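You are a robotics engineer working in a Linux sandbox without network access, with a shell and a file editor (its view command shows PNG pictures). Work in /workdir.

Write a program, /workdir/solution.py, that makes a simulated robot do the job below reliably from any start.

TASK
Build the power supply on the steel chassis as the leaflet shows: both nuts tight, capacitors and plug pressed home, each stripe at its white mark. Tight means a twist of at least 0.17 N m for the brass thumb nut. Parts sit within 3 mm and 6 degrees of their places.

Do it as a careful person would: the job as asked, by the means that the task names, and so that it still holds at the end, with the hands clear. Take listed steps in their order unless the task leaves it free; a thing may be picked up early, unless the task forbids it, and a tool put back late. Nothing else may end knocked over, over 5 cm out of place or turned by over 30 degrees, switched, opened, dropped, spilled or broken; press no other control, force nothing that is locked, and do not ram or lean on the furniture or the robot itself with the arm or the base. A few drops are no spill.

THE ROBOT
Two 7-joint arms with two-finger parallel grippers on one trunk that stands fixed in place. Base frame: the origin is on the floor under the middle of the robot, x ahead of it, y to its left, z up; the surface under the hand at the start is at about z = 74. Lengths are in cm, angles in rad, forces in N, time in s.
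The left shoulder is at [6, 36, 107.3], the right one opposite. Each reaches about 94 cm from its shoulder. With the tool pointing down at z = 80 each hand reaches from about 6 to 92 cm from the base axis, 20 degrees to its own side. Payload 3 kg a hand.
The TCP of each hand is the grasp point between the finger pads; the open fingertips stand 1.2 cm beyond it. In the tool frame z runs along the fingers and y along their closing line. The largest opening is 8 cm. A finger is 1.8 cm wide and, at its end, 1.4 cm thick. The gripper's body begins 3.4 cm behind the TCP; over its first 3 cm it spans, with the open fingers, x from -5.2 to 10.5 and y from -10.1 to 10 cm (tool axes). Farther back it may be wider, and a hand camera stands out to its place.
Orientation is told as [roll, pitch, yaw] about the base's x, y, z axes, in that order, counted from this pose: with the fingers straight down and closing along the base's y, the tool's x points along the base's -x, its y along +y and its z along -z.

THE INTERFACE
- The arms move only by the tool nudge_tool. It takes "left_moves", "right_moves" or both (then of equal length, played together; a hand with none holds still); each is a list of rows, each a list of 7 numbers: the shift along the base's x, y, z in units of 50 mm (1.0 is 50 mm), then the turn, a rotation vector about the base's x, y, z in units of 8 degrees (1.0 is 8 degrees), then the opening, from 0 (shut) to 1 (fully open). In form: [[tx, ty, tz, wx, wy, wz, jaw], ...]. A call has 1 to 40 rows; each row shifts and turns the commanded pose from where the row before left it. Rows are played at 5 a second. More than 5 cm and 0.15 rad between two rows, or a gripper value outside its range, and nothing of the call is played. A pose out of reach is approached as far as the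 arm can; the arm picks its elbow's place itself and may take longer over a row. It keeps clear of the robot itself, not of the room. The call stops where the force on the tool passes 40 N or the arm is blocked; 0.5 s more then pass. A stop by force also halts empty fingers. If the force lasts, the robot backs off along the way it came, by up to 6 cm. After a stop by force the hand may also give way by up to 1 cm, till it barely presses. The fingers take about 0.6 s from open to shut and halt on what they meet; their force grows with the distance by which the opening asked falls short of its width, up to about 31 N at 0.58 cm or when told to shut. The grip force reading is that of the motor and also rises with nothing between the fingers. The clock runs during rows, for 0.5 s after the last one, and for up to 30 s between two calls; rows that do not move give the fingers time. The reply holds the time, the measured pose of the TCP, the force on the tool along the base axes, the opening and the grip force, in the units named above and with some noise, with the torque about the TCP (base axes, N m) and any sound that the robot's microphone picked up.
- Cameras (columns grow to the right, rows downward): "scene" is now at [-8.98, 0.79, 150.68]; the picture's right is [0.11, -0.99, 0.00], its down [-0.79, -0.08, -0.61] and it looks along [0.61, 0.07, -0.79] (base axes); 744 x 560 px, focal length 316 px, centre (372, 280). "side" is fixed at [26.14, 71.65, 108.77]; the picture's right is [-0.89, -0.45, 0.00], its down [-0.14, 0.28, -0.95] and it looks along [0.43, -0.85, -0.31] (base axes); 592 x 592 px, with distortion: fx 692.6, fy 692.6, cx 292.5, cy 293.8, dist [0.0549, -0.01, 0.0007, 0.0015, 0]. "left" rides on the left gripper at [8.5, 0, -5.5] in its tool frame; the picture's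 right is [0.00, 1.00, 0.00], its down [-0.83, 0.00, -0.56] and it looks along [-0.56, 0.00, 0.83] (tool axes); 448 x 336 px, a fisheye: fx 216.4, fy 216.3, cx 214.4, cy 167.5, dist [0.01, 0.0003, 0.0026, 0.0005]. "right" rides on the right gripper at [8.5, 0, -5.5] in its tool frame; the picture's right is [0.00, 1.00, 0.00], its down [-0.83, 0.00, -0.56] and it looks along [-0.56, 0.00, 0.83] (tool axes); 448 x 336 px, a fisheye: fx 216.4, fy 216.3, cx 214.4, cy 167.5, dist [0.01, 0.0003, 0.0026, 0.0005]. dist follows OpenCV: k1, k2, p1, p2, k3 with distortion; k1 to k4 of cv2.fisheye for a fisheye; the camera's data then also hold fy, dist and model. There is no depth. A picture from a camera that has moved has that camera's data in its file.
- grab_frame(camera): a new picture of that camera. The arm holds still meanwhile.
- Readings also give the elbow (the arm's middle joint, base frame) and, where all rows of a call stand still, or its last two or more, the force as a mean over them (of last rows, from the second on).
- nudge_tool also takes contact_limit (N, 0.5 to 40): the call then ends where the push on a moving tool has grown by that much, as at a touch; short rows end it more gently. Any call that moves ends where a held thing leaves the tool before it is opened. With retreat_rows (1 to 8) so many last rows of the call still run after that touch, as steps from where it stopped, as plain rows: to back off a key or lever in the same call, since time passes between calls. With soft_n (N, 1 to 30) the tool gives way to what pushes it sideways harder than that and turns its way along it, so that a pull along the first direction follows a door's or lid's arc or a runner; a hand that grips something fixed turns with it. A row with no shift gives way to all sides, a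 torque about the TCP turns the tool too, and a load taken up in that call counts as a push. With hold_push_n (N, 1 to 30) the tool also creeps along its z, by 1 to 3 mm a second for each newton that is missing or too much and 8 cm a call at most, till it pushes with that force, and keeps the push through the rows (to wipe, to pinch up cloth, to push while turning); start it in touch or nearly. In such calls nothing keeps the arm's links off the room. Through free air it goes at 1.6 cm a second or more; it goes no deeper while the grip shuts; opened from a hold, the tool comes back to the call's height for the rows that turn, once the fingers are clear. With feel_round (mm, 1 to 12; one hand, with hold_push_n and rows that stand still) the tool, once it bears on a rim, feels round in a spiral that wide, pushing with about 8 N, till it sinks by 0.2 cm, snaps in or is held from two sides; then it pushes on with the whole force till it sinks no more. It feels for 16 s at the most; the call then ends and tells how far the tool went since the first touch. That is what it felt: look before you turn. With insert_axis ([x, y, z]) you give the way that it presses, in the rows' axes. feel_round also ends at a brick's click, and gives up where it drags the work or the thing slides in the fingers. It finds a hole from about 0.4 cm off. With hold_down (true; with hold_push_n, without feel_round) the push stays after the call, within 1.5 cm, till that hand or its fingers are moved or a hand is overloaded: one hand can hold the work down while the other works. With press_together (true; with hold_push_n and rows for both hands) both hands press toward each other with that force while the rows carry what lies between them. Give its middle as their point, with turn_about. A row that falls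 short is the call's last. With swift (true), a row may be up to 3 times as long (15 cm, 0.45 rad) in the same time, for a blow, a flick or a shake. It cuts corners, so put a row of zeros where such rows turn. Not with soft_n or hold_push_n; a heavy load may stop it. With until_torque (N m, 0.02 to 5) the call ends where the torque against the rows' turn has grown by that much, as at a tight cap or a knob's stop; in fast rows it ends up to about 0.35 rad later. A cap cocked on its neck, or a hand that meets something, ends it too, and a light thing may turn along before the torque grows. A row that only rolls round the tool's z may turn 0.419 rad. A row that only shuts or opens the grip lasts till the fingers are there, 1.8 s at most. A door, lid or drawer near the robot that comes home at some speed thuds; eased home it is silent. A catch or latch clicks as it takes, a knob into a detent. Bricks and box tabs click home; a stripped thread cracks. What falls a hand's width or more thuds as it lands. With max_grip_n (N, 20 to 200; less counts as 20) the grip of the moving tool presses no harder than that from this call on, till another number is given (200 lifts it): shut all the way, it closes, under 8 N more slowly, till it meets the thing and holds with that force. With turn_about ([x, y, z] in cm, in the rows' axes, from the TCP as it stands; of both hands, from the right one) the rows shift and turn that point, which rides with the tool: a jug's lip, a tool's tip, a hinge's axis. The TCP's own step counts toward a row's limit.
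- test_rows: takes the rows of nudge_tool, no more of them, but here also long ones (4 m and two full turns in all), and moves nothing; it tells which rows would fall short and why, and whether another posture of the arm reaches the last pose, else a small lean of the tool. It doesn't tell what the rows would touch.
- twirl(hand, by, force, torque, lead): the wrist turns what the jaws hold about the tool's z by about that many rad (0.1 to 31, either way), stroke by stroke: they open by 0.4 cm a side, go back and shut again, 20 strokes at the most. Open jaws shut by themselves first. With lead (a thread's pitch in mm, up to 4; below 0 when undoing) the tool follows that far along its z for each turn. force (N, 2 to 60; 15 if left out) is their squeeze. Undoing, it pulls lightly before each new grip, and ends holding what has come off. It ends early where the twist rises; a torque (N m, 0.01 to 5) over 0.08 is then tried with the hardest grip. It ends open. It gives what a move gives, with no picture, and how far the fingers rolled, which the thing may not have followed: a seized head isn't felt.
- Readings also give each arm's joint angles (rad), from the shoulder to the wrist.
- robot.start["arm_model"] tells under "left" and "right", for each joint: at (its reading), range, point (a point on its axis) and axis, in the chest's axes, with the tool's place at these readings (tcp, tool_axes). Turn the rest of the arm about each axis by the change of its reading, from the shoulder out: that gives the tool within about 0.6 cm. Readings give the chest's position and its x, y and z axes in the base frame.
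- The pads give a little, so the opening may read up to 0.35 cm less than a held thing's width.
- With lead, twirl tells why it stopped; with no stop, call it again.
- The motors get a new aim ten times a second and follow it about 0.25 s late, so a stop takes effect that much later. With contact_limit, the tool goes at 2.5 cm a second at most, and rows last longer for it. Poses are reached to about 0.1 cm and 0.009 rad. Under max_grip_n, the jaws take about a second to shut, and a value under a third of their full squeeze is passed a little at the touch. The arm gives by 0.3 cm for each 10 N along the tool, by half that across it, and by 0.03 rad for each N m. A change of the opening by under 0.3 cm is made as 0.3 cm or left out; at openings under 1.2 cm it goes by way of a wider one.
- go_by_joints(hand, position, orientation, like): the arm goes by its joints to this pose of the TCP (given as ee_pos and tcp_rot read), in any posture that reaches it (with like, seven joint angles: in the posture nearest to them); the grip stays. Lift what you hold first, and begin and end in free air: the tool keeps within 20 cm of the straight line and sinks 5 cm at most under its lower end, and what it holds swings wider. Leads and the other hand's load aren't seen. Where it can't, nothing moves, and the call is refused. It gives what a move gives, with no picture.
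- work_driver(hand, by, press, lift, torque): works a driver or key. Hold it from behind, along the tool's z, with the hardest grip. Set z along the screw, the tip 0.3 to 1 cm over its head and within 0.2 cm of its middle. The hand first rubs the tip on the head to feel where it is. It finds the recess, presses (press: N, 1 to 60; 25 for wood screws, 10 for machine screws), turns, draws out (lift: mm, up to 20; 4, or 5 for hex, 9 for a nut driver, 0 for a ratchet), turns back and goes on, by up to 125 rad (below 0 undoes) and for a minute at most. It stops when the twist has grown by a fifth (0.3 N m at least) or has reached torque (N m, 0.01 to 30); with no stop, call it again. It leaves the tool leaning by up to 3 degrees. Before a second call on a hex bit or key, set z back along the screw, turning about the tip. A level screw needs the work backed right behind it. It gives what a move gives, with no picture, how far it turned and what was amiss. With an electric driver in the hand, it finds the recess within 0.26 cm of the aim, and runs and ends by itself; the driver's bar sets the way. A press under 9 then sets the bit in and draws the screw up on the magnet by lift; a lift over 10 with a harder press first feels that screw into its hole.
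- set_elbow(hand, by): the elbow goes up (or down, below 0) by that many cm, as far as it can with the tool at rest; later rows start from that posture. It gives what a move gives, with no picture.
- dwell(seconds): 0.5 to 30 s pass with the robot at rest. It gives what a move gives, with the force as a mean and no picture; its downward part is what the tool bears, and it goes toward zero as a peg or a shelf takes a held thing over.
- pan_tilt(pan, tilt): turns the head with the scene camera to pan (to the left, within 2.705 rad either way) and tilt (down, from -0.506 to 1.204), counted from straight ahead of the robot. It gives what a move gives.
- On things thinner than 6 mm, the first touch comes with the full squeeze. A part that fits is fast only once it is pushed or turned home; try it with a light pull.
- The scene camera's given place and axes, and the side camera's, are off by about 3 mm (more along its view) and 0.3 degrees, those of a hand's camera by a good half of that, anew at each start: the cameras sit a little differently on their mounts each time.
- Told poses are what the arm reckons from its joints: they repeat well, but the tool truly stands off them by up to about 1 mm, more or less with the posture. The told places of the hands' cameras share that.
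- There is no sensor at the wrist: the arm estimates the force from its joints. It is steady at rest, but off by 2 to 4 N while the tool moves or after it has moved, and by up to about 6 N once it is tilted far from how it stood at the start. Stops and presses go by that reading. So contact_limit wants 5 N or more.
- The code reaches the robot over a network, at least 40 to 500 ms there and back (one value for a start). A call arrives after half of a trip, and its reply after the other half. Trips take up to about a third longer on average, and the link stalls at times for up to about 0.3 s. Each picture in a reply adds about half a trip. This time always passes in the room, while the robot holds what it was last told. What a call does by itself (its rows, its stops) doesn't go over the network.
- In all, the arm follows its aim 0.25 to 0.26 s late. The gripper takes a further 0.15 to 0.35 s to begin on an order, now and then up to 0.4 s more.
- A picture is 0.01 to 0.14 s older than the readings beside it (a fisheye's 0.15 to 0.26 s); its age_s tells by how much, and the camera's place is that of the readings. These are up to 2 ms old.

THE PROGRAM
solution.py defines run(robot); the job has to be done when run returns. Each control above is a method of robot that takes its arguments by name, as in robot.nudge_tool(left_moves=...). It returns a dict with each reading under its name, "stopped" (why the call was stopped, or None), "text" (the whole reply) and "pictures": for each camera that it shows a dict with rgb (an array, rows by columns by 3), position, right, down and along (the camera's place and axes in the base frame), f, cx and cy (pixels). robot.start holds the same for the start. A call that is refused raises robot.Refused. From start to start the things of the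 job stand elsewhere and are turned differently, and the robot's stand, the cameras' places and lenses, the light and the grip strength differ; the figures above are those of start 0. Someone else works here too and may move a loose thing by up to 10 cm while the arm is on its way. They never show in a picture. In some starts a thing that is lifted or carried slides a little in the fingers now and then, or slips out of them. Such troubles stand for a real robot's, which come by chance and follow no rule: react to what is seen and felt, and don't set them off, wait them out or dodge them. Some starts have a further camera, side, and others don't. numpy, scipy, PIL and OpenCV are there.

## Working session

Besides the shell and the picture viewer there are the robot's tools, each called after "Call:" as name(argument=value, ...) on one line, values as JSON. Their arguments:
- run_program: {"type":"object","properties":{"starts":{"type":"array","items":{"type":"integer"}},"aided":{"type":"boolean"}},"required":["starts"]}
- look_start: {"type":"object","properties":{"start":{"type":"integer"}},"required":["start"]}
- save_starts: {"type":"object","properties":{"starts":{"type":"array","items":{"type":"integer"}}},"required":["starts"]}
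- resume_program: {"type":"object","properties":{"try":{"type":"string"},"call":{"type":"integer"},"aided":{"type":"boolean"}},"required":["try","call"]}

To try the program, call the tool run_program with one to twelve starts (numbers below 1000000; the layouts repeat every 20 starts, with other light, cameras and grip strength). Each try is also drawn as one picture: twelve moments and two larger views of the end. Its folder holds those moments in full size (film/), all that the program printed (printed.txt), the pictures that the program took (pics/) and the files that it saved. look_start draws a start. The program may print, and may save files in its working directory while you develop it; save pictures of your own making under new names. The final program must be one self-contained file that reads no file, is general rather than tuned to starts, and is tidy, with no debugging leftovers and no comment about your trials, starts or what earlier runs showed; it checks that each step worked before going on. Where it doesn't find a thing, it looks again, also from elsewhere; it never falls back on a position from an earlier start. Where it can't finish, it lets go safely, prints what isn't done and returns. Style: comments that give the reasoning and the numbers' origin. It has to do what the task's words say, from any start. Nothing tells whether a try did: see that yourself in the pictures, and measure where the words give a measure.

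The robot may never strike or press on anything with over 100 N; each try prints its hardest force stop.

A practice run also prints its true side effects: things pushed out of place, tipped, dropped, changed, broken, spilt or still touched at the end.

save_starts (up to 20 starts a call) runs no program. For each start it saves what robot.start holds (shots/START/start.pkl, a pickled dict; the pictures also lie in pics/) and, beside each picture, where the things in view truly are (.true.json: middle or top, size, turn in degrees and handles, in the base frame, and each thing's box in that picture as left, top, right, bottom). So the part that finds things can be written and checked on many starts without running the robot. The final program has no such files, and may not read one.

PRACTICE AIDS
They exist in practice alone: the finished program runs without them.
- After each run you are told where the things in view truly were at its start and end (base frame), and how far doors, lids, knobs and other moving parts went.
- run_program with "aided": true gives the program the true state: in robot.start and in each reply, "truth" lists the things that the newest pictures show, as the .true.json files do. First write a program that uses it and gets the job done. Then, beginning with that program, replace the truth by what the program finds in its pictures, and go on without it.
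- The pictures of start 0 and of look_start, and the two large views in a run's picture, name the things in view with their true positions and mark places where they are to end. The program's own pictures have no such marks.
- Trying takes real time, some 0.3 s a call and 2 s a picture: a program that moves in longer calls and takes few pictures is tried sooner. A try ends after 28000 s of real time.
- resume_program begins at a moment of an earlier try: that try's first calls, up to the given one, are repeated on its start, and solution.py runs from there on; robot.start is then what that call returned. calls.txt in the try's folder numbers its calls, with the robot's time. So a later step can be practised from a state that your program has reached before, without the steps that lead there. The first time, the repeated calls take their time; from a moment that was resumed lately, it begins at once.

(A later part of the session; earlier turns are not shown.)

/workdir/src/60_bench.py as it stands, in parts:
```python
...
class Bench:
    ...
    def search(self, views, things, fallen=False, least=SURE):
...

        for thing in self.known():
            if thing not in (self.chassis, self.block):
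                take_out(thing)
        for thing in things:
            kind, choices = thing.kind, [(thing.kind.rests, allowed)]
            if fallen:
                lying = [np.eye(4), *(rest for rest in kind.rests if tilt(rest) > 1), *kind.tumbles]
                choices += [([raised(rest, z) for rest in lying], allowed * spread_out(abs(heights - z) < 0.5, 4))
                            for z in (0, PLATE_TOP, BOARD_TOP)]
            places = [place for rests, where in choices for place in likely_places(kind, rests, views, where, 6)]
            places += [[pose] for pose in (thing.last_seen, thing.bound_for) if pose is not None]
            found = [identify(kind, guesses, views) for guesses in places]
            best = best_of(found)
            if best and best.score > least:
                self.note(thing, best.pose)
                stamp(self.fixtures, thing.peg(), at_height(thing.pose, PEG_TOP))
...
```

Call:
run_program(starts=[21,22,28,39], aided=true)

```text
start 21: the program crashed; ended at 1029 s after 488 calls; force stops 0; side effects: none; picture: runs/017_start21/film.png
truly, at the start (base frame, cm): steel chassis middle [58.7, -3.3, 77.1], turned -99.0 degrees; rubber disc middle [50.2, 21.0, 76.3], turned 81.0 degrees; rubber disc middle [57.1, 19.9, 76.3], turned 81.0 degrees; steel disc middle [64.0, 18.8, 76.3], turned 81.0 degrees; ring transformer middle [41.2, 16.3, 75.5], turned -178.0 degrees; finned heat sink middle [41.5, -8.8, 75.0], turned -37.0 degrees; square rectifier middle [43.2, -16.4, 74.9], turned -65.0 degrees; brass thumb nut middle [38.6, -21.3, 75.2], turned 95.0 degrees; brass thumb nut middle [40.1, -27.8, 75.2], turned -154.0 degrees; blue capacitor middle [53.3, -34.2, 75.5], turned -135.0 degrees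; blue capacitor middle [60.0, -24.2, 77.2], turned 86.0 degrees; orange terminal plug middle [47.7, -25.2, 74.7], turned 173.0 degrees; peg board middle [57.1, 19.9, 75.3], turned -99.0 degrees; capacitor block middle [60.0, -24.2, 74.7], turned -94.0 degrees; leaflet middle [80.9, 0.0, 87.3], turned -93.0 degrees; blue banana plug middle [60.7, -45.6, 74.6], turned 90.0 degrees
truly, at the end (base frame, cm): steel chassis middle [58.6, -3.3, 77.1], turned -100.0 degrees; rubber disc middle [59.8, 3.9, 79.0], turned 72.0 degrees; rubber disc middle [59.8, 4.0, 75.7], turned 55.0 degrees; steel disc middle [59.8, 4.0, 79.3], turned 56.0 degrees; ring transformer middle [59.9, 4.0, 77.4], turned -172.0 degrees; finned heat sink middle [58.5, -3.9, 76.6], turned -99.0 degrees; square rectifier middle [58.5, -3.9, 76.8], turned -100.0 degrees; brass thumb nut middle [58.5, -3.9, 77.9], turned 101.0 degrees; brass thumb nut middle [59.8, 4.0, 80.7], turned -166.0 degrees; blue capacitor middle [53.3, -34.2, 75.5], turned -135.0 degrees; blue capacitor middle [60.0, -24.2, 77.2], turned 86.0 degrees; orange terminal plug middle [50.2, -18.1, 74.7], turned 171.0 degrees; capacitor block middle [60.0, -24.2, 74.7], turned -94.0 degrees; blue banana plug middle [60.7, -45.6, 74.6], turned 90.0 degrees; blue banana lead middle [48.5, -48.2, 74.3]; blue banana plug middle [60.7, -50.8, 74.6], turned 90.0 degrees
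truly, parts that move: brown mailer front wall turns from 90 (shut) to 0 (open) degrees: -0 at the start, -0 to -0 on the way, -0 at the end; brown mailer left front ear turns from 90 (shut) to 0 (open) degrees: -0 at the start, -0 to -0 on the way, -0 at the end; brown mailer right front ear turns from 90 (shut) to 0 (open) degrees: -0 at the start, -0 to -0 on the way, -0 at the end; brown mailer right inner wall turns from 90 (shut) to 0 (open) degrees: 0 at the start, 0 to 0 on the way, 0 at the end; brown mailer right wall top turns from 90 (shut) to 0 (open) degrees: 0 at the start, 0 to 0 on the way, 0 at the end; brown mailer right outer wall turns from 90 (shut) to 0 (open) degrees: -0 at the start, -0 to -0 on the way, -0 at the end
Traceback (most recent call last):
  File "solution.py", line 2000, in run
    try: _run(SPY)
         ~~~~^^^^^
  File "solution.py", line 1938, in run
    Job(robot).build()
    ~~~~~~~~~~~~~~~~^^
  File "solution.py", line 1929, in build
    self.persist(partial(self.stand_up, part, seat), things)
    ~~~~~~~~~~~~^^^^^^^^^^^^^^^^^^^^^^^^^^^^^^^^^^^^^^^^^^^^
  File "solution.py", line 1911, in persist
    self.find_lost(needed)
    ~~~~~~~~~~~~~~^^^^^^^^
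  File "solution.py", line 1590, in find_lost
    self.bench.search(views, missing(), fallen=True, least=CONVINCING if places is rounds[-1] else SURE)
    ~~~~~~~~~~~~~~~~~^^^^^^^^^^^^^^^^^^^^^^^^^^^^^^^^^^^^^^^^^^^^^^^^^^^^^^^^^^^^^^^^^^^^^^^^^^^^^^^^^^^
  File "solution.py", line 1189, in search
    places = [place for rests, where in choices for place in likely_places(kind, rests, views, where, 6)]
                                                             ~~~~~~~~~~~~~^^^^^^^^^^^^^^^^^^^^^^^^^^^^^^
  File "solution.py", line 1066, in likely_places
    best *= allowed & (best == spread_out(best, 2 / CELL))
            ~~~~~~~~^~~~~~~~~~~~~~~~~~~~~~~~~~~~~~~~~~~~~~
TypeError: ufunc 'bitwise_and' not supported for the input types, and the inputs could not be safely coerced to any supported types according to the casting rule ''safe''

start 22: the program crashed; ended at 182 s after 86 calls; force stops 0; side effects: none; picture: runs/017_start22/film.png
truly, at the start (base frame, cm): steel chassis middle [52.3, 5.0, 77.1], turned -90.0 degrees; rubber disc middle [41.3, 30.8, 76.3], turned 74.0 degrees; rubber disc middle [48.0, 28.9, 76.3], turned 74.0 degrees; steel disc middle [54.7, 27.0, 76.3], turned 74.0 degrees; ring transformer middle [37.7, 12.0, 75.5], turned 76.0 degrees; finned heat sink middle [41.8, -22.8, 75.0], turned 13.0 degrees; square rectifier middle [41.4, -2.8, 74.9], turned -133.0 degrees; brass thumb nut middle [40.4, -13.3, 75.2], turned -164.0 degrees; brass thumb nut middle [30.5, -15.8, 75.2], turned 19.0 degrees; blue capacitor middle [62.0, -22.3, 75.5], turned -30.0 degrees; blue capacitor middle [52.1, -24.7, 75.5], turned 123.0 degrees; orange terminal plug middle [39.6, -8.4, 74.7], turned -179.0 degrees; peg board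 middle [48.0, 28.9, 75.3], turned -106.0 degrees; capacitor block middle [54.3, -15.5, 74.7], turned -90.0 degrees; leaflet middle [76.0, 6.0, 87.3], turned -92.0 degrees; blue banana plug middle [55.7, -35.6, 74.6], turned 90.0 degrees
truly, at the end (base frame, cm): steel chassis middle [52.3, 5.0, 77.1], turned -90.0 degrees; rubber disc middle [41.3, 30.8, 76.3], turned 74.0 degrees; rubber disc middle [48.0, 28.9, 76.3], turned 74.0 degrees; steel disc middle [54.7, 27.0, 76.3], turned 74.0 degrees; ring transformer middle [37.7, 12.0, 75.5], turned 76.0 degrees; finned heat sink middle [41.8, -22.8, 75.0], turned 13.0 degrees; square rectifier middle [41.4, -2.8, 74.9], turned -133.0 degrees; brass thumb nut middle [40.4, -13.3, 75.2], turned -164.0 degrees; brass thumb nut middle [30.5, -15.8, 75.2], turned 19.0 degrees; blue capacitor middle [62.0, -22.3, 75.5], turned -30.0 degrees; blue capacitor middle [52.1, -24.7, 75.5], turned 123.0 degrees; orange terminal plug middle [39.6, -8.4, 74.7], turned -179.0 degrees; blue banana plug middle [55.7, -35.6, 74.6], turned 90.0 degrees; blue banana plug middle [55.7, -40.8, 74.6], turned 90.0 degrees; capacitor block middle [54.3, -15.5, 74.7], turned -90.0 degrees; red banana plug middle [55.7, -47.6, 74.6], turned 90.0 degrees
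truly, parts that move: brown mailer right front ear turns from 90 (shut) to 0 (open) degrees: -0 at the start, -0 to -0 on the way, -0 at the end; brown mailer front wall turns from 90 (shut) to 0 (open) degrees: -0 at the start, -0 to -0 on the way, -0 at the end; brown mailer right outer wall turns from 90 (shut) to 0 (open) degrees: -0 at the start, -0 to -0 on the way, -0 at the end; brown mailer right inner wall turns from 90 (shut) to 0 (open) degrees: 0 at the start, 0 to 0 on the way, 0 at the end; brown mailer right wall top turns from 90 (shut) to 0 (open) degrees: 0 at the start, 0 to 0 on the way, 0 at the end
Traceback (most recent call last):
  File "solution.py", line 2000, in run
    try: _run(SPY)
         ~~~~^^^^^
  File "solution.py", line 1938, in run
    Job(robot).build()
    ~~~~~~~~~~~~~~~~^^
  File "solution.py", line 1930, in build
    going = skip(11 - len(todo)) or self.persist(partial(self.install, kind, seat), things)
                                    ~~~~~~~~~~~~^^^^^^^^^^^^^^^^^^^^^^^^^^^^^^^^^^^^^^^^^^^
  File "solution.py", line 1911, in persist
    self.find_lost(needed)
    ~~~~~~~~~~~~~~^^^^^^^^
  File "solution.py", line 1590, in find_lost
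    self.bench.search(views, missing(), fallen=True, least=CONVINCING if places is rounds[-1] else SURE)
    ~~~~~~~~~~~~~~~~~^^^^^^^^^^^^^^^^^^^^^^^^^^^^^^^^^^^^^^^^^^^^^^^^^^^^^^^^^^^^^^^^^^^^^^^^^^^^^^^^^^^
  File "solution.py", line 1189, in search
    places = [place for rests, where in choices for place in likely_places(kind, rests, views, where, 6)]
                                                             ~~~~~~~~~~~~~^^^^^^^^^^^^^^^^^^^^^^^^^^^^^^
  File "solution.py", line 1066, in likely_places
    best *= allowed & (best == spread_out(best, 2 / CELL))
            ~~~~~~~~^~~~~~~~~~~~~~~~~~~~~~~~~~~~~~~~~~~~~~
TypeError: ufunc 'bitwise_and' not supported for the input types, and the inputs could not be safely coerced to any supported types according to the casting rule ''safe''

start 28: the program ran to its end; ended at 1028 s after 552 calls; force stops 0; side effects: none; picture: runs/017_start28/film.png
truly, at the start (base frame, cm): steel chassis middle [45.0, 8.6, 77.1], turned 86.0 degrees; rubber disc middle [40.1, 26.3, 76.3], turned 103.0 degrees; rubber disc middle [46.9, 27.9, 76.3], turned 103.0 degrees; steel disc middle [53.7, 29.5, 76.3], turned 103.0 degrees; ring transformer middle [31.0, 1.5, 75.5], turned -177.0 degrees; finned heat sink middle [31.3, 17.3, 75.0], turned 80.0 degrees; square rectifier middle [55.9, 1.4, 74.9], turned -177.0 degrees; brass thumb nut middle [31.7, -10.6, 75.2], turned 126.0 degrees; brass thumb nut middle [39.7, -8.7, 75.2], turned -153.0 degrees; blue capacitor middle [51.5, -18.5, 77.2], turned 99.0 degrees; blue capacitor middle [45.5, -19.5, 77.2], turned 99.0 degrees; orange terminal plug middle [51.5, -6.5, 74.7], turned 91.0 degrees; peg board middle [46.9, 27.9, 75.3], turned -77.0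 degrees; capacitor block middle [45.5, -19.5, 74.7], turned -81.0 degrees; blue banana plug middle [50.7, -35.6, 74.6], turned 90.0 degrees; leaflet middle [73.3, 5.6, 87.3], turned -89.0 degrees
truly, at the end (base frame, cm): steel chassis middle [44.6, 8.9, 77.1], turned 87.0 degrees; rubber disc middle [44.3, 1.6, 75.7], turned 42.0 degrees; rubber disc middle [44.3, 1.5, 79.0], turned 56.0 degrees; steel disc middle [44.3, 1.5, 79.3], turned 71.0 degrees; ring transformer middle [44.3, 1.6, 77.4], turned -165.0 degrees; finned heat sink middle [44.7, 9.6, 76.6], turned 87.0 degrees; square rectifier middle [44.6, 9.5, 76.8], turned -93.0 degrees; brass thumb nut middle [44.3, 1.5, 81.0], turned -24.0 degrees; brass thumb nut middle [44.6, 9.5, 77.9], turned -172.0 degrees; blue capacitor middle [51.5, -18.5, 77.2], turned 99.0 degrees; blue capacitor middle [45.5, -19.5, 77.2], turned 99.0 degrees; orange terminal plug middle [51.5, -6.5, 74.7], turned 91.0 degrees; brown mailer right front ear middle [33.1, 56.4, 74.1], turned to -0.0 degrees (shut 90.0, open 0.0); brown mailer front wall middle [33.0, 68.0, 74.1], turned to -0.0 degrees (shut 90.0, open 0.0); red banana lead middle [38.5, -50.2, 74.3]; brown mailer right outer wall middle [42.5, 55.0, 74.1], turned to -0.0 degrees (shut 90.0, open 0.0)
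truly, parts that move: brown mailer right front ear turns from 90 (shut) to 0 (open) degrees: -0 at the start, -0 to -0 on the way, -0 at the end; brown mailer front wall turns from 90 (shut) to 0 (open) degrees: -0 at the start, -0 to -0 on the way, -0 at the end; brown mailer right outer wall turns from 90 (shut) to 0 (open) degrees: -0 at the start, -0 to -0 on the way, -0 at the end; brown mailer right inner wall turns from 90 (shut) to 0 (open) degrees: 0 at the start, 0 to 0 on the way, 0 at the end; brown mailer right wall top turns from 90 (shut) to 0 (open) degrees: 0 at the start, 0 to 0 on the way, 0 at the end; brown mailer right back ear turns from 90 (shut) to 0 (open) degrees: 0 at the start, 0 to 0 on the way, 0 at the end

start 39: the program ran to its end; ended at 741 s after 490 calls; force stops 0; side effects: none; picture: runs/017_start39/film.png
truly, at the start (base frame, cm): steel chassis middle [51.9, 7.7, 77.1], turned 104.0 degrees; rubber disc middle [37.8, 26.0, 76.3], turned 92.0 degrees; rubber disc middle [44.8, 26.3, 76.3], turned 92.0 degrees; steel disc middle [51.8, 26.6, 76.3], turned 92.0 degrees; ring transformer middle [38.7, 36.0, 75.5], turned -125.0 degrees; finned heat sink middle [32.6, 13.9, 75.0], turned -54.0 degrees; square rectifier middle [34.8, -15.8, 74.9], turned 3.0 degrees; brass thumb nut middle [37.9, -6.5, 75.2], turned 104.0 degrees; brass thumb nut middle [31.7, -6.0, 75.2], turned -90.0 degrees; blue capacitor middle [65.6, -24.4, 75.5], turned 57.0 degrees; blue capacitor middle [57.8, -25.2, 75.5], turned 29.0 degrees; orange terminal plug middle [40.1, 2.1, 74.7], turned -13.0 degrees; peg board middle [44.8, 26.3, 75.3], turned -88.0 degrees; capacitor block middle [49.3, -15.5, 74.7], turned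 -90.0 degrees; leaflet middle [72.8, 5.8, 87.3], turned -92.0 degrees; blue banana plug middle [50.7, -35.6, 74.6], turned 90.0 degrees
truly, at the end (base frame, cm): steel chassis middle [51.9, 7.7, 77.1], turned 105.0 degrees; rubber disc middle [53.7, 0.6, 79.0], turned 62.0 degrees; rubber disc middle [53.8, 0.5, 75.7], turned 47.0 degrees; steel disc middle [53.8, 0.6, 79.3], turned 62.0 degrees; ring transformer middle [53.8, 0.6, 77.4], turned -171.0 degrees; finned heat sink middle [51.7, 8.4, 76.6], turned -75.0 degrees; square rectifier middle [51.8, 8.3, 76.8], turned 15.0 degrees; brass thumb nut middle [51.7, 8.3, 78.2], turned -53.0 degrees; brass thumb nut middle [31.7, -6.0, 75.2], turned -90.0 degrees; blue capacitor middle [65.6, -24.4, 75.5], turned 57.0 degrees; blue capacitor middle [57.8, -25.2, 75.5], turned 29.0 degrees; orange terminal plug middle [40.1, 2.1, 74.7], turned -13.0 degrees; brown mailer right front ear middle [33.1, 56.4, 74.1], turned to -0.0 degrees (shut 90.0, open 0.0); brown mailer front wall middle [33.0, 68.0, 74.1], turned to -0.0 degrees (shut 90.0, open 0.0); red banana lead middle [38.5, -50.2, 74.3]; brown mailer right outer wall middle [42.5, 55.0, 74.1], turned to -0.0 degrees (shut 90.0, open 0.0)
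truly, parts that move: brown mailer right front ear turns from 90 (shut) to 0 (open) degrees: -0 at the start, -0 to -0 on the way, -0 at the end; brown mailer front wall turns from 90 (shut) to 0 (open) degrees: -0 at the start, -0 to -0 on the way, -0 at the end; brown mailer right outer wall turns from 90 (shut) to 0 (open) degrees: -0 at the start, -0 to -0 on the way, -0 at the end; brown mailer right inner wall turns from 90 (shut) to 0 (open) degrees: 0 at the start, 0 to 0 on the way, 0 at the end; brown mailer right wall top turns from 90 (shut) to 0 (open) degrees: 0 at the start, 0 to 0 on the way, 0 at the end
```

```bash
cd /workdir && sed -i 's/allowed \* spread_out(abs(heights - z) < 0.5, 4))/allowed \& (spread_out(abs(heights - z) < 0.5, 4) > 0))/' src/60_bench.py; grep -n -A22 "===== thumb" runs/017_start39/out.txt | cut -c1-170 | head -32; grep -h -E "Setback|wring|nut on| twirl r| twirl l" runs/017_start{21,22,28}/out.txt | cut -c1-150 | uniq -c
```

```text
110:#297 move ===== thumb nut left screw grip 0 gap 0.80 bite 0.90 cost 1.75 [37.92 -6.55 2.55 -1.83 .00 .00] [51.79 8.33 5.25 -1.32 .00 -.00]
111-#300 part thumb  [37.91 -6.53 1.20] err[.01 -.03 .00] 0.82 1.44 [-.02 .02 -.00 .00 -.00 .00]
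112-#304 part thumb  [37.91 -6.54 1.21] err[.01 -.04 .01] 0.82 1.45 [.00 -.01 .01 .00 -.00 .00]
113-#307 shut l p[37.89 -6.56 2.56] F[-1.3  1.  -1.3] w2.32 [-.02 -.02 .01 -.00 -.00 -.00]
114-#309 grip thumb  [37.90 -6.54 1.21] err[-.00 -.04 .01]
115-#313 hold thumb  [51.18 10.54 8.18] err[-.02 .04 -.02] 0.65 0.65
116-#313 base chassi [51.97 7.74 3.08] err[.07 .04 -.02] y105 0.92 [.05 -.01 -.02 .00 -.00 -.00]
117-#317 hold thumb  [51.82 8.31 5.27] err[.02 .01 -.03] 0.68 0.68
118-   [319 nudge_tool t=508.7] touch | 
119-   [320 nudge_tool t=510.0] touch | 
120-#320 nut on l p[51.78 8.35 5.75] F[-1.7  0.3  1. ] w2.26 -0.20
121-   [321 twirl t=539.5]  | fingers rolled: 9.425 / strokes: 4
122-#321 down l p[51.75 8.32 5.61] F[-0.7  1.9  0.1] w3.57 [-.04 .07 -.36]
123-   [325 nudge_tool t=545.4]  | left hand out of reach, approached as far as the arm can: row 7 (row 7: joint 7 at its end (1 is at the shoulder); short by 0.2 cm and 
124-   [327 nudge_tool t=547.6]  | left hand out of reach, approached as far as the arm can: row 3 (row 3: joint 7 at its end (1 is at the shoulder); short by 0.2 cm and 
125-   [329 nudge_tool t=549.8]  | left hand out of reach, approached as far as the arm can: row 3 (row 3: joint 7 at its end (1 is at the shoulder); short by 0.2 cm and 
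126-   [333 nudge_tool t=553.5]  | left hand out of reach, approached as far as the arm can: row 3 (row 3: joint 7 at its end (1 is at the shoulder); short by 0.2 cm and 
127-   [335 nudge_tool t=555.8]  | left hand out of reach, approached as far as the arm can: row 3 (row 3: joint 7 at its end (1 is at the shoulder); short by 0.2 cm and 
128-   [337 nudge_tool t=558.0]  | left hand out of reach, approached as far as the arm can: row 3 (row 3: joint 7 at its end (1 is at the shoulder); short by 0.2 cm and 
129-#340 base chassi [51.86 7.69 3.12] err[-.04 -.01 .02] y105 0.76 [-.11 -.05 .02 .00 -.00 -.00]
130-#340 part thumb  [51.72 8.36 4.20] err[.02 .06 -.00] 0.82 1.24 [-.02 .02 .30 .00 -.00 -.00]
131-#340 seated? [.09 -.03 .30] 0.00 0.00
132-   [341 nudge_tool t=562.9]  | left hand out of reach, approached as far as the arm can: row 3 (row 3: joint 7 at its end (1 is at the shoulder); short by 0.2 cm and 
      1 #339 nut on l p[58.62 -3.95 5.66] F[-2.3  1.5  3.9] w2.35 -0.24
      1 #362 twirl l p[58.54 -4.02 5.24] F[ 0.   1.1 -1.4] w3.58 -0.42
      1 #377 wring -0.04 [.28 .39 .37 .31 .26 .39]
      1 #414 nut on l p[59.85 3.99 8.49] F[-1.8  2.5  3.4] w2.4 -0.26
      1 #435 twirl l p[59.85 4.00 8.13] F[ 0.4  0.8 -0.3] w3.58 -0.33
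      1 #450 wring -0.04 [.34 .26 .32 .55 .33 .48]
      1 Setback: the plug is not where it was.
      1 #317 nut on l p[45.05 9.19 5.76] F[-0.9  1.4  1.2] w2.41 -0.23
      1 #340 twirl l p[44.72 9.52 5.42] F[-0.8  2.2  0.9] w3.61 -0.28
      1 #355 wring 0.11 [.10 .28 .29 .51 .40 .48]
      1 #390 nut on l p[44.36 1.56 8.44] F[-1.7  1.4  0.9] w2.24 -0.27
      8 Setback: the arm fell short.
```

```bash
cd /workdir && wc -l src/*.py && cat src/10_geometry.py src/40_arm.py
```

```text
  128 src/10_geometry.py
  116 src/20_shapes.py
  113 src/25_kinds.py
  341 src/30_vision.py
  212 src/40_arm.py
  183 src/50_finding.py
  160 src/60_bench.py
  224 src/70_planning.py
  461 src/80_job.py
 1938 total
from collections import namedtuple
from contextlib import suppress
from copy import copy
from functools import lru_cache, partial
from itertools import product

import cv2
import numpy as np
from numpy.linalg import inv, norm
from scipy.optimize import least_squares
from scipy.spatial.transform import Rotation

# ---------------------------------------------------------------------------- poses
# Lengths are in cm, angles in rad, forces in N. A pose is a 4 x 4 matrix, in the base's axes
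# but with z counted from the table's top.

DEG, FULL_TURN = np.pi / 180, 2 * np.pi


def shift(x, y, z):
    pose = np.eye(4)
    pose[:3, 3] = x, y, z
    return pose


def turn(x=0.0, y=0.0, z=0.0):
    """A turn about x, then y, then z."""
    pose = np.eye(4)
    pose[:3, :3] = Rotation.from_euler("xyz", [x, y, z]).as_matrix()
    return pose


def placed(pose, point):
    """The same attitude at another point."""
    pose = pose.copy()
    pose[:3, 3] = point
    return pose


def raised(pose, height):
    return shift(0, 0, height) @ pose


def at_height(pose, z):
    return raised(pose, z - pose[2, 3])


def apply(pose, points):
    return np.asarray(points) @ pose[:3, :3].T + pose[:3, 3]


def difference(a, b):
    """The shift and the rotation vector that lead from pose b to pose a."""
    return np.r_[a[:3, 3] - b[:3, 3], Rotation.from_matrix(a[:3, :3] @ b[:3, :3].T).as_rotvec()]


def stepped(pose, step):
    """The pose after a step as difference() gives it."""
    pose = shift(*step[:3]) @ pose
    pose[:3, :3] = Rotation.from_rotvec(step[3:]).as_matrix() @ pose[:3, :3]
    return pose


def apart(a, b):
    """The distance of two poses, seen from above."""
    return norm(a[:2, 3] - b[:2, 3])


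def heading(pose, axis=0):
    return np.arctan2(pose[1, axis], pose[0, axis])


def tilt(pose):
    return np.arccos(np.clip(pose[2, 2], -1, 1))


def wrap(angle, period=2 * np.pi):
    return (angle + period / 2) % period - period / 2


DOWN = turn(y=np.pi)   # the tool with its fingers down and its camera toward the robot
FULL_OPENING = 8.0


# A solid is a box, or the upright cylinder inside it. Faces of one paint are taken to have
# about the same colour; a faceted solid is lit differently on faces that look different ways.
Solid = namedtuple("Solid", "low high round paint faceted")


def box(paint, x, y, z, faceted=True):
    """x, y and z are ranges; a single number h stands for -h to h."""
    ends = np.array([(-e, e) if np.isscalar(e) else sorted(e) for e in (x, y, z)], np.float32)
    return Solid(ends[:, 0], ends[:, 1], False, paint, faceted)


def around(middle, half):
    return middle - half, middle + half


def rod(paint, radius, z, x=0.0, y=0.0, faceted=True):
    return box(paint, around(x, radius), around(y, radius), z, faceted)._replace(round=True)


def spot(paint, radius, z, x=0.0, y=0.0, layer=1):
    """A round print, or a hole's mouth, on a face at height z; higher layers cover lower."""
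    return rod(paint, radius, around(z, 0.002 * layer), x, y, faceted=False)


def bounds(solids):
    return np.min([s.low for s in solids], 0), np.max([s.high for s in solids], 0)


def corners(solid):
    """Points whose hull is the solid."""
    angles = np.arange(16) * np.pi / 8
    rim = np.c_[np.cos(angles), np.sin(angles)] if solid.round else product((-1, 1), repeat=2)
    unit = np.array([(x, y, z) for x, y in rim for z in (-1, 1)])
    return solid.low + (unit + 1) / 2 * (solid.high - solid.low)


def cloud(solids, spacing):
    """Points all over the solids' boxes."""
    points = []
    for solid in solids:
        counts = np.ceil((solid.high - solid.low) / spacing).astype(int) + 1
        unit = np.array(list(product(*(np.linspace(0, 1, n) for n in counts))))
        points.append(solid.low + unit[(unit % 1 == 0).any(1)] * (solid.high - solid.low))
    return np.vstack(points)

# ---------------------------------------------------------------------------- the arms

EMPTY = 0.1     # jaws that are shut on nothing read less than this
TABLE = 74.0    # about; each hand measures it in its own reckoning when its camera is calibrated


def attitude(yaw, lean=0.0, roll=0.0):
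    """The tool turned about the vertical and leaning about its closing line."""
    return turn(z=yaw) @ turn(x=roll) @ turn(y=lean) @ DOWN


class Chain:
    """An arm's joints, to foresee how it will stand at a pose."""

    def __init__(self, start, side):
        model = start["arm_model"][side]
        chest = raised(shift(*start["chest position"]), -TABLE)
        chest[:3, :3] = np.transpose(start["chest axes"])
        self.rest, self.limits = np.array(model["at"]), np.array(model["range"])
        self.points = apply(chest, model["point"])
        self.axes = model["axis"] @ chest[:3, :3].T
        tool = shift(*model["tcp"])
        tool[:3, :3] = Rotation.from_matrix(np.transpose(model["tool_axes"])).as_matrix()
        self.tool = chest @ tool

    def forward(self, joints):
        """The tool's pose, and a point on each joint with its axis."""
        turns = Rotation.from_rotvec(self.axes * (joints - self.rest)[:, None]).as_matrix()
        moved, points, axes = np.eye(4), [], []
        for point, axis, rotation in zip(self.points, self.axes, turns):
            points.append(apply(moved, point))
            axes.append(moved[:3, :3] @ axis)
            moved[:3, :3] = moved[:3, :3] @ rotation
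            moved[:3, 3] = points[-1] - moved[:3, :3] @ point
        return moved @ self.tool, np.array(points), np.array(axes)

    def follow(self, joints, poses):
        """The joints after passing through the poses with the least motion, or None."""
        scale = np.array([0.03] * 3 + [1] * 3)      # a radian counts as much as a link's length
        for pose in [*poses, *poses[-1:] * 4]:
            tool, points, axes = self.forward(joints)
            miss = scale * difference(pose, tool)
            effect = scale * np.hstack([np.cross(axes, tool[:3, 3] - points), axes])
            joints = joints + effect @ np.linalg.solve(effect.T @ effect + 1e-3 * np.eye(6), miss)
        return joints if norm(miss) < 0.01 else None

    def middle_yaw(self, pose):
        """The tool's yaw at this place that has the last joint in the middle of its range."""
        def bearing(tool):
            x, y, _ = tool[:3, 3] - self.points[0]
            return np.arctan2(y, x)
        slack = (self.limits[6].mean() - self.rest[6]) * np.sign(self.axes[6, 2])
        return wrap(heading(self.tool, 1) - np.pi / 2) + bearing(pose) - bearing(self.tool) + slack

    def coordinates(self, pose):
        """Place, yaw, lean and roll; the yaw is counted so that it never passes the wrist's stop."""
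        yaw, roll, lean = Rotation.from_matrix((pose @ DOWN)[:3, :3]).as_euler("ZXY")
        middle = self.middle_yaw(pose)
        return np.r_[pose[:3, 3], middle + wrap(yaw - middle), lean, roll]

    def line(self, start, end, stride, swing=0.13):
        """Poses from start to end, at most stride cm and swing rad apart."""
        start, end = self.coordinates(start), self.coordinates(end)
        count = max(norm((end - start)[:3]) / stride, norm((end - start)[3:]) / swing, 1)
        return [placed(attitude(*step[3:]), step[:3])
                for step in np.linspace(start, end, int(np.ceil(count)) + 1)[1:]]


class Setback(Exception):
    """A step went wrong in a way that a new look and another try may mend."""


class Mishap(Setback):
    """A setback by which things near the hand may have been moved."""


class Hand:
    """One arm with its gripper and camera."""

    ROW_UNITS = np.array([5] * 3 + [8 * DEG] * 3)

    def __init__(self, robot, side):
        self.robot, self.side, self.table = robot, side, TABLE
        self.chain = Chain(robot.start, side)
        # Its load; that part's pose in the tool's axes; a view, and that pose, as it was gripped.
        self.part = self.held = self.as_gripped = None
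        self.read(robot.start)
        self.jaw = FULL_OPENING
        self.mount = inv(raised(self.pose, TABLE)) @ told_camera(robot.start["pictures"][side])
        self.parked = False

    def read(self, reply):
        position, angles, self.force, self.moment, self.joints = (
            np.array(reply[f"{self.side}_{name}"])
            for name in ("ee_pos", "tcp_rot", "wrist_force", "moment", "joint angles"))
        self.pose = raised(shift(*position), -self.table) @ turn(*angles) @ DOWN
        self.opening = reply[f"{self.side}_width"]
        self.reply = reply
        if self.part:
            self.part.pose = self.pose @ self.held
        return reply["stopped"] or ""

    def play(self, poses, **options):
        """Pass through the poses, a row for each. Tells whether it stopped early."""
        for first in range(0, len(poses), 40):
            way = [self.pose, *poses[first:first + 40]]
            rows = [[*(difference(b, a) / self.ROW_UNITS).round(5).tolist(), self.jaw / FULL_OPENING]
                    for a, b in zip(way, way[1:])]
            stopped = self.read(self.robot.nudge_tool(**{f"{self.side}_moves": rows}, **options))
            if self.part and (self.opening < EMPTY or "left the tool" in stopped):
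                raise Mishap(f"the {self.part.kind.name} slipped out")
            if stopped or not self.is_at(way[-1], 2):
                return bool(stopped)
        return False

    def move(self, *targets, stride=3.0, **options):
        """Go straight from target to target; a last row stands still, so that the arm is at rest."""
        poses = [self.pose]
        for target in targets:
            poses += self.chain.line(poses[-1], target, stride)
        return self.play(poses[1:] + poses[-1:], **options)

    def stand(self, rows=2, **options):
        return self.play([self.pose] * rows, **options)

    def set_jaws(self, opening):
        self.jaw = min(float(opening), FULL_OPENING)
        self.stand(3)

    def rest(self, seconds):
        self.read(self.robot.dwell(seconds=seconds))

    def look(self):
        """A picture is up to 0.26 s older than the readings, so the arm has to rest first."""
        self.rest(0.5)
        picture = self.robot.grab_frame(camera=self.side)["pictures"][self.side]
        return View(picture, self.side, self.pose, self.mount, self.opening)

    def is_at(self, target, within=0.5):
        miss = difference(target, self.pose)
        return norm(miss[:3]) < within and norm(miss[3:]) < 0.06

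    def approach(self, target):
        """A slow move near things, which has to arrive; it would stop at a touch."""
        touched = all(self.move(target, stride=0.45, contact_limit=10) for _ in range(2))
        if not self.is_at(target):
            raise Mishap("the hand met something") if touched else Setback("the arm fell short")

    def settle(self, target, within=0.035):
        """The joints stick and leave the tool up to 1 mm off: shift it sideways till it is there."""
        for _ in range(5):
            miss = difference(target, self.pose)[:2]
            if norm(miss) < within:
                break
            self.play([shift(*0.85 * miss, 0) @ self.pose])

    def lower(self, height, stride=0.15, limit=6):
        """Straight down till a touch. The force reading drifts on the way, so a stop counts only
        if a second one comes at the same place. Gives how far above the height it ends."""
        for _ in range(3):
            start = self.pose
            drop = start[2, 3] - height
            steps = np.linspace(0, -drop, int(abs(drop) / stride) + 2)[1:]
            stopped = self.play([raised(start, step) for step in steps], contact_limit=limit)
            if not stopped or start[2, 3] - self.pose[2, 3] < 0.1 or self.pose[2, 3] < height + 0.1:
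                break
        return self.pose[2, 3] - height

    def feel(self, width, push):
        """Press down and feel round, in a spiral so many mm wide, for the way in."""
        self.stand(5, hold_push_n=push, feel_round=width, insert_axis=[0, 0, -1])

    def twirl(self, angle):
        """Run a nut down its M5 thread, whose pitch is 0.8 mm. Tells whether it came to a stop."""
        stopped = self.read(self.robot.twirl(hand=self.side, by=angle, torque=0.25, lead=0.8))
        self.jaw = self.opening
        return bool(stopped)

    def wring(self):
        """Turn a nut on with the full grip, up to 0.3 N m, near which the pads slip. Gives the twist.

        The joints' friction adds about 0.1 N m to the reading, so that is first read with open
        jaws; and a reading scatters by 0.05 N m, so three in a row are averaged.
        """
        def twist():
            self.play([self.pose @ turn(z=angle) for angle in (0.025, 0.05)])
            return self.moment[2]

        self.move(self.pose @ turn(z=-1.1))
        idle = np.mean([twist() for _ in range(7)][2:])
        self.set_jaws(0)
        twists = []
        while len(twists) < 6 or len(twists) < 13 and np.mean(twists[-3:]) < 0.3:
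            twists.append(twist() - idle)
        trace("wring", idle, np.array(twists))
        return np.convolve(twists, np.ones(3) / 3, "valid").max()

    def raise_elbow(self):
        """Turns of the tool let the arm's plane tip to the side, where reach and clearance are
        unknown. Tells whether that had to be mended."""
        tipped = abs(np.sin(self.joints[1]) * np.sin(self.joints[2])) > 0.22
        if tipped:
            self.read(self.robot.set_elbow(hand=self.side, by=30))
        return tipped

    def unwind(self, pose):
        """Go by the joints to a pose with the tool down, into the posture that the plans foresee."""
        like = self.chain.follow(self.chain.rest, self.chain.line(self.chain.tool, pose, 5))
        self.read(self.robot.go_by_joints(
            hand=self.side, position=raised(pose, self.table)[:3, 3].tolist(), orientation=[0, 0, 0],
            like=(self.chain.rest if like is None else like).tolist()))
```

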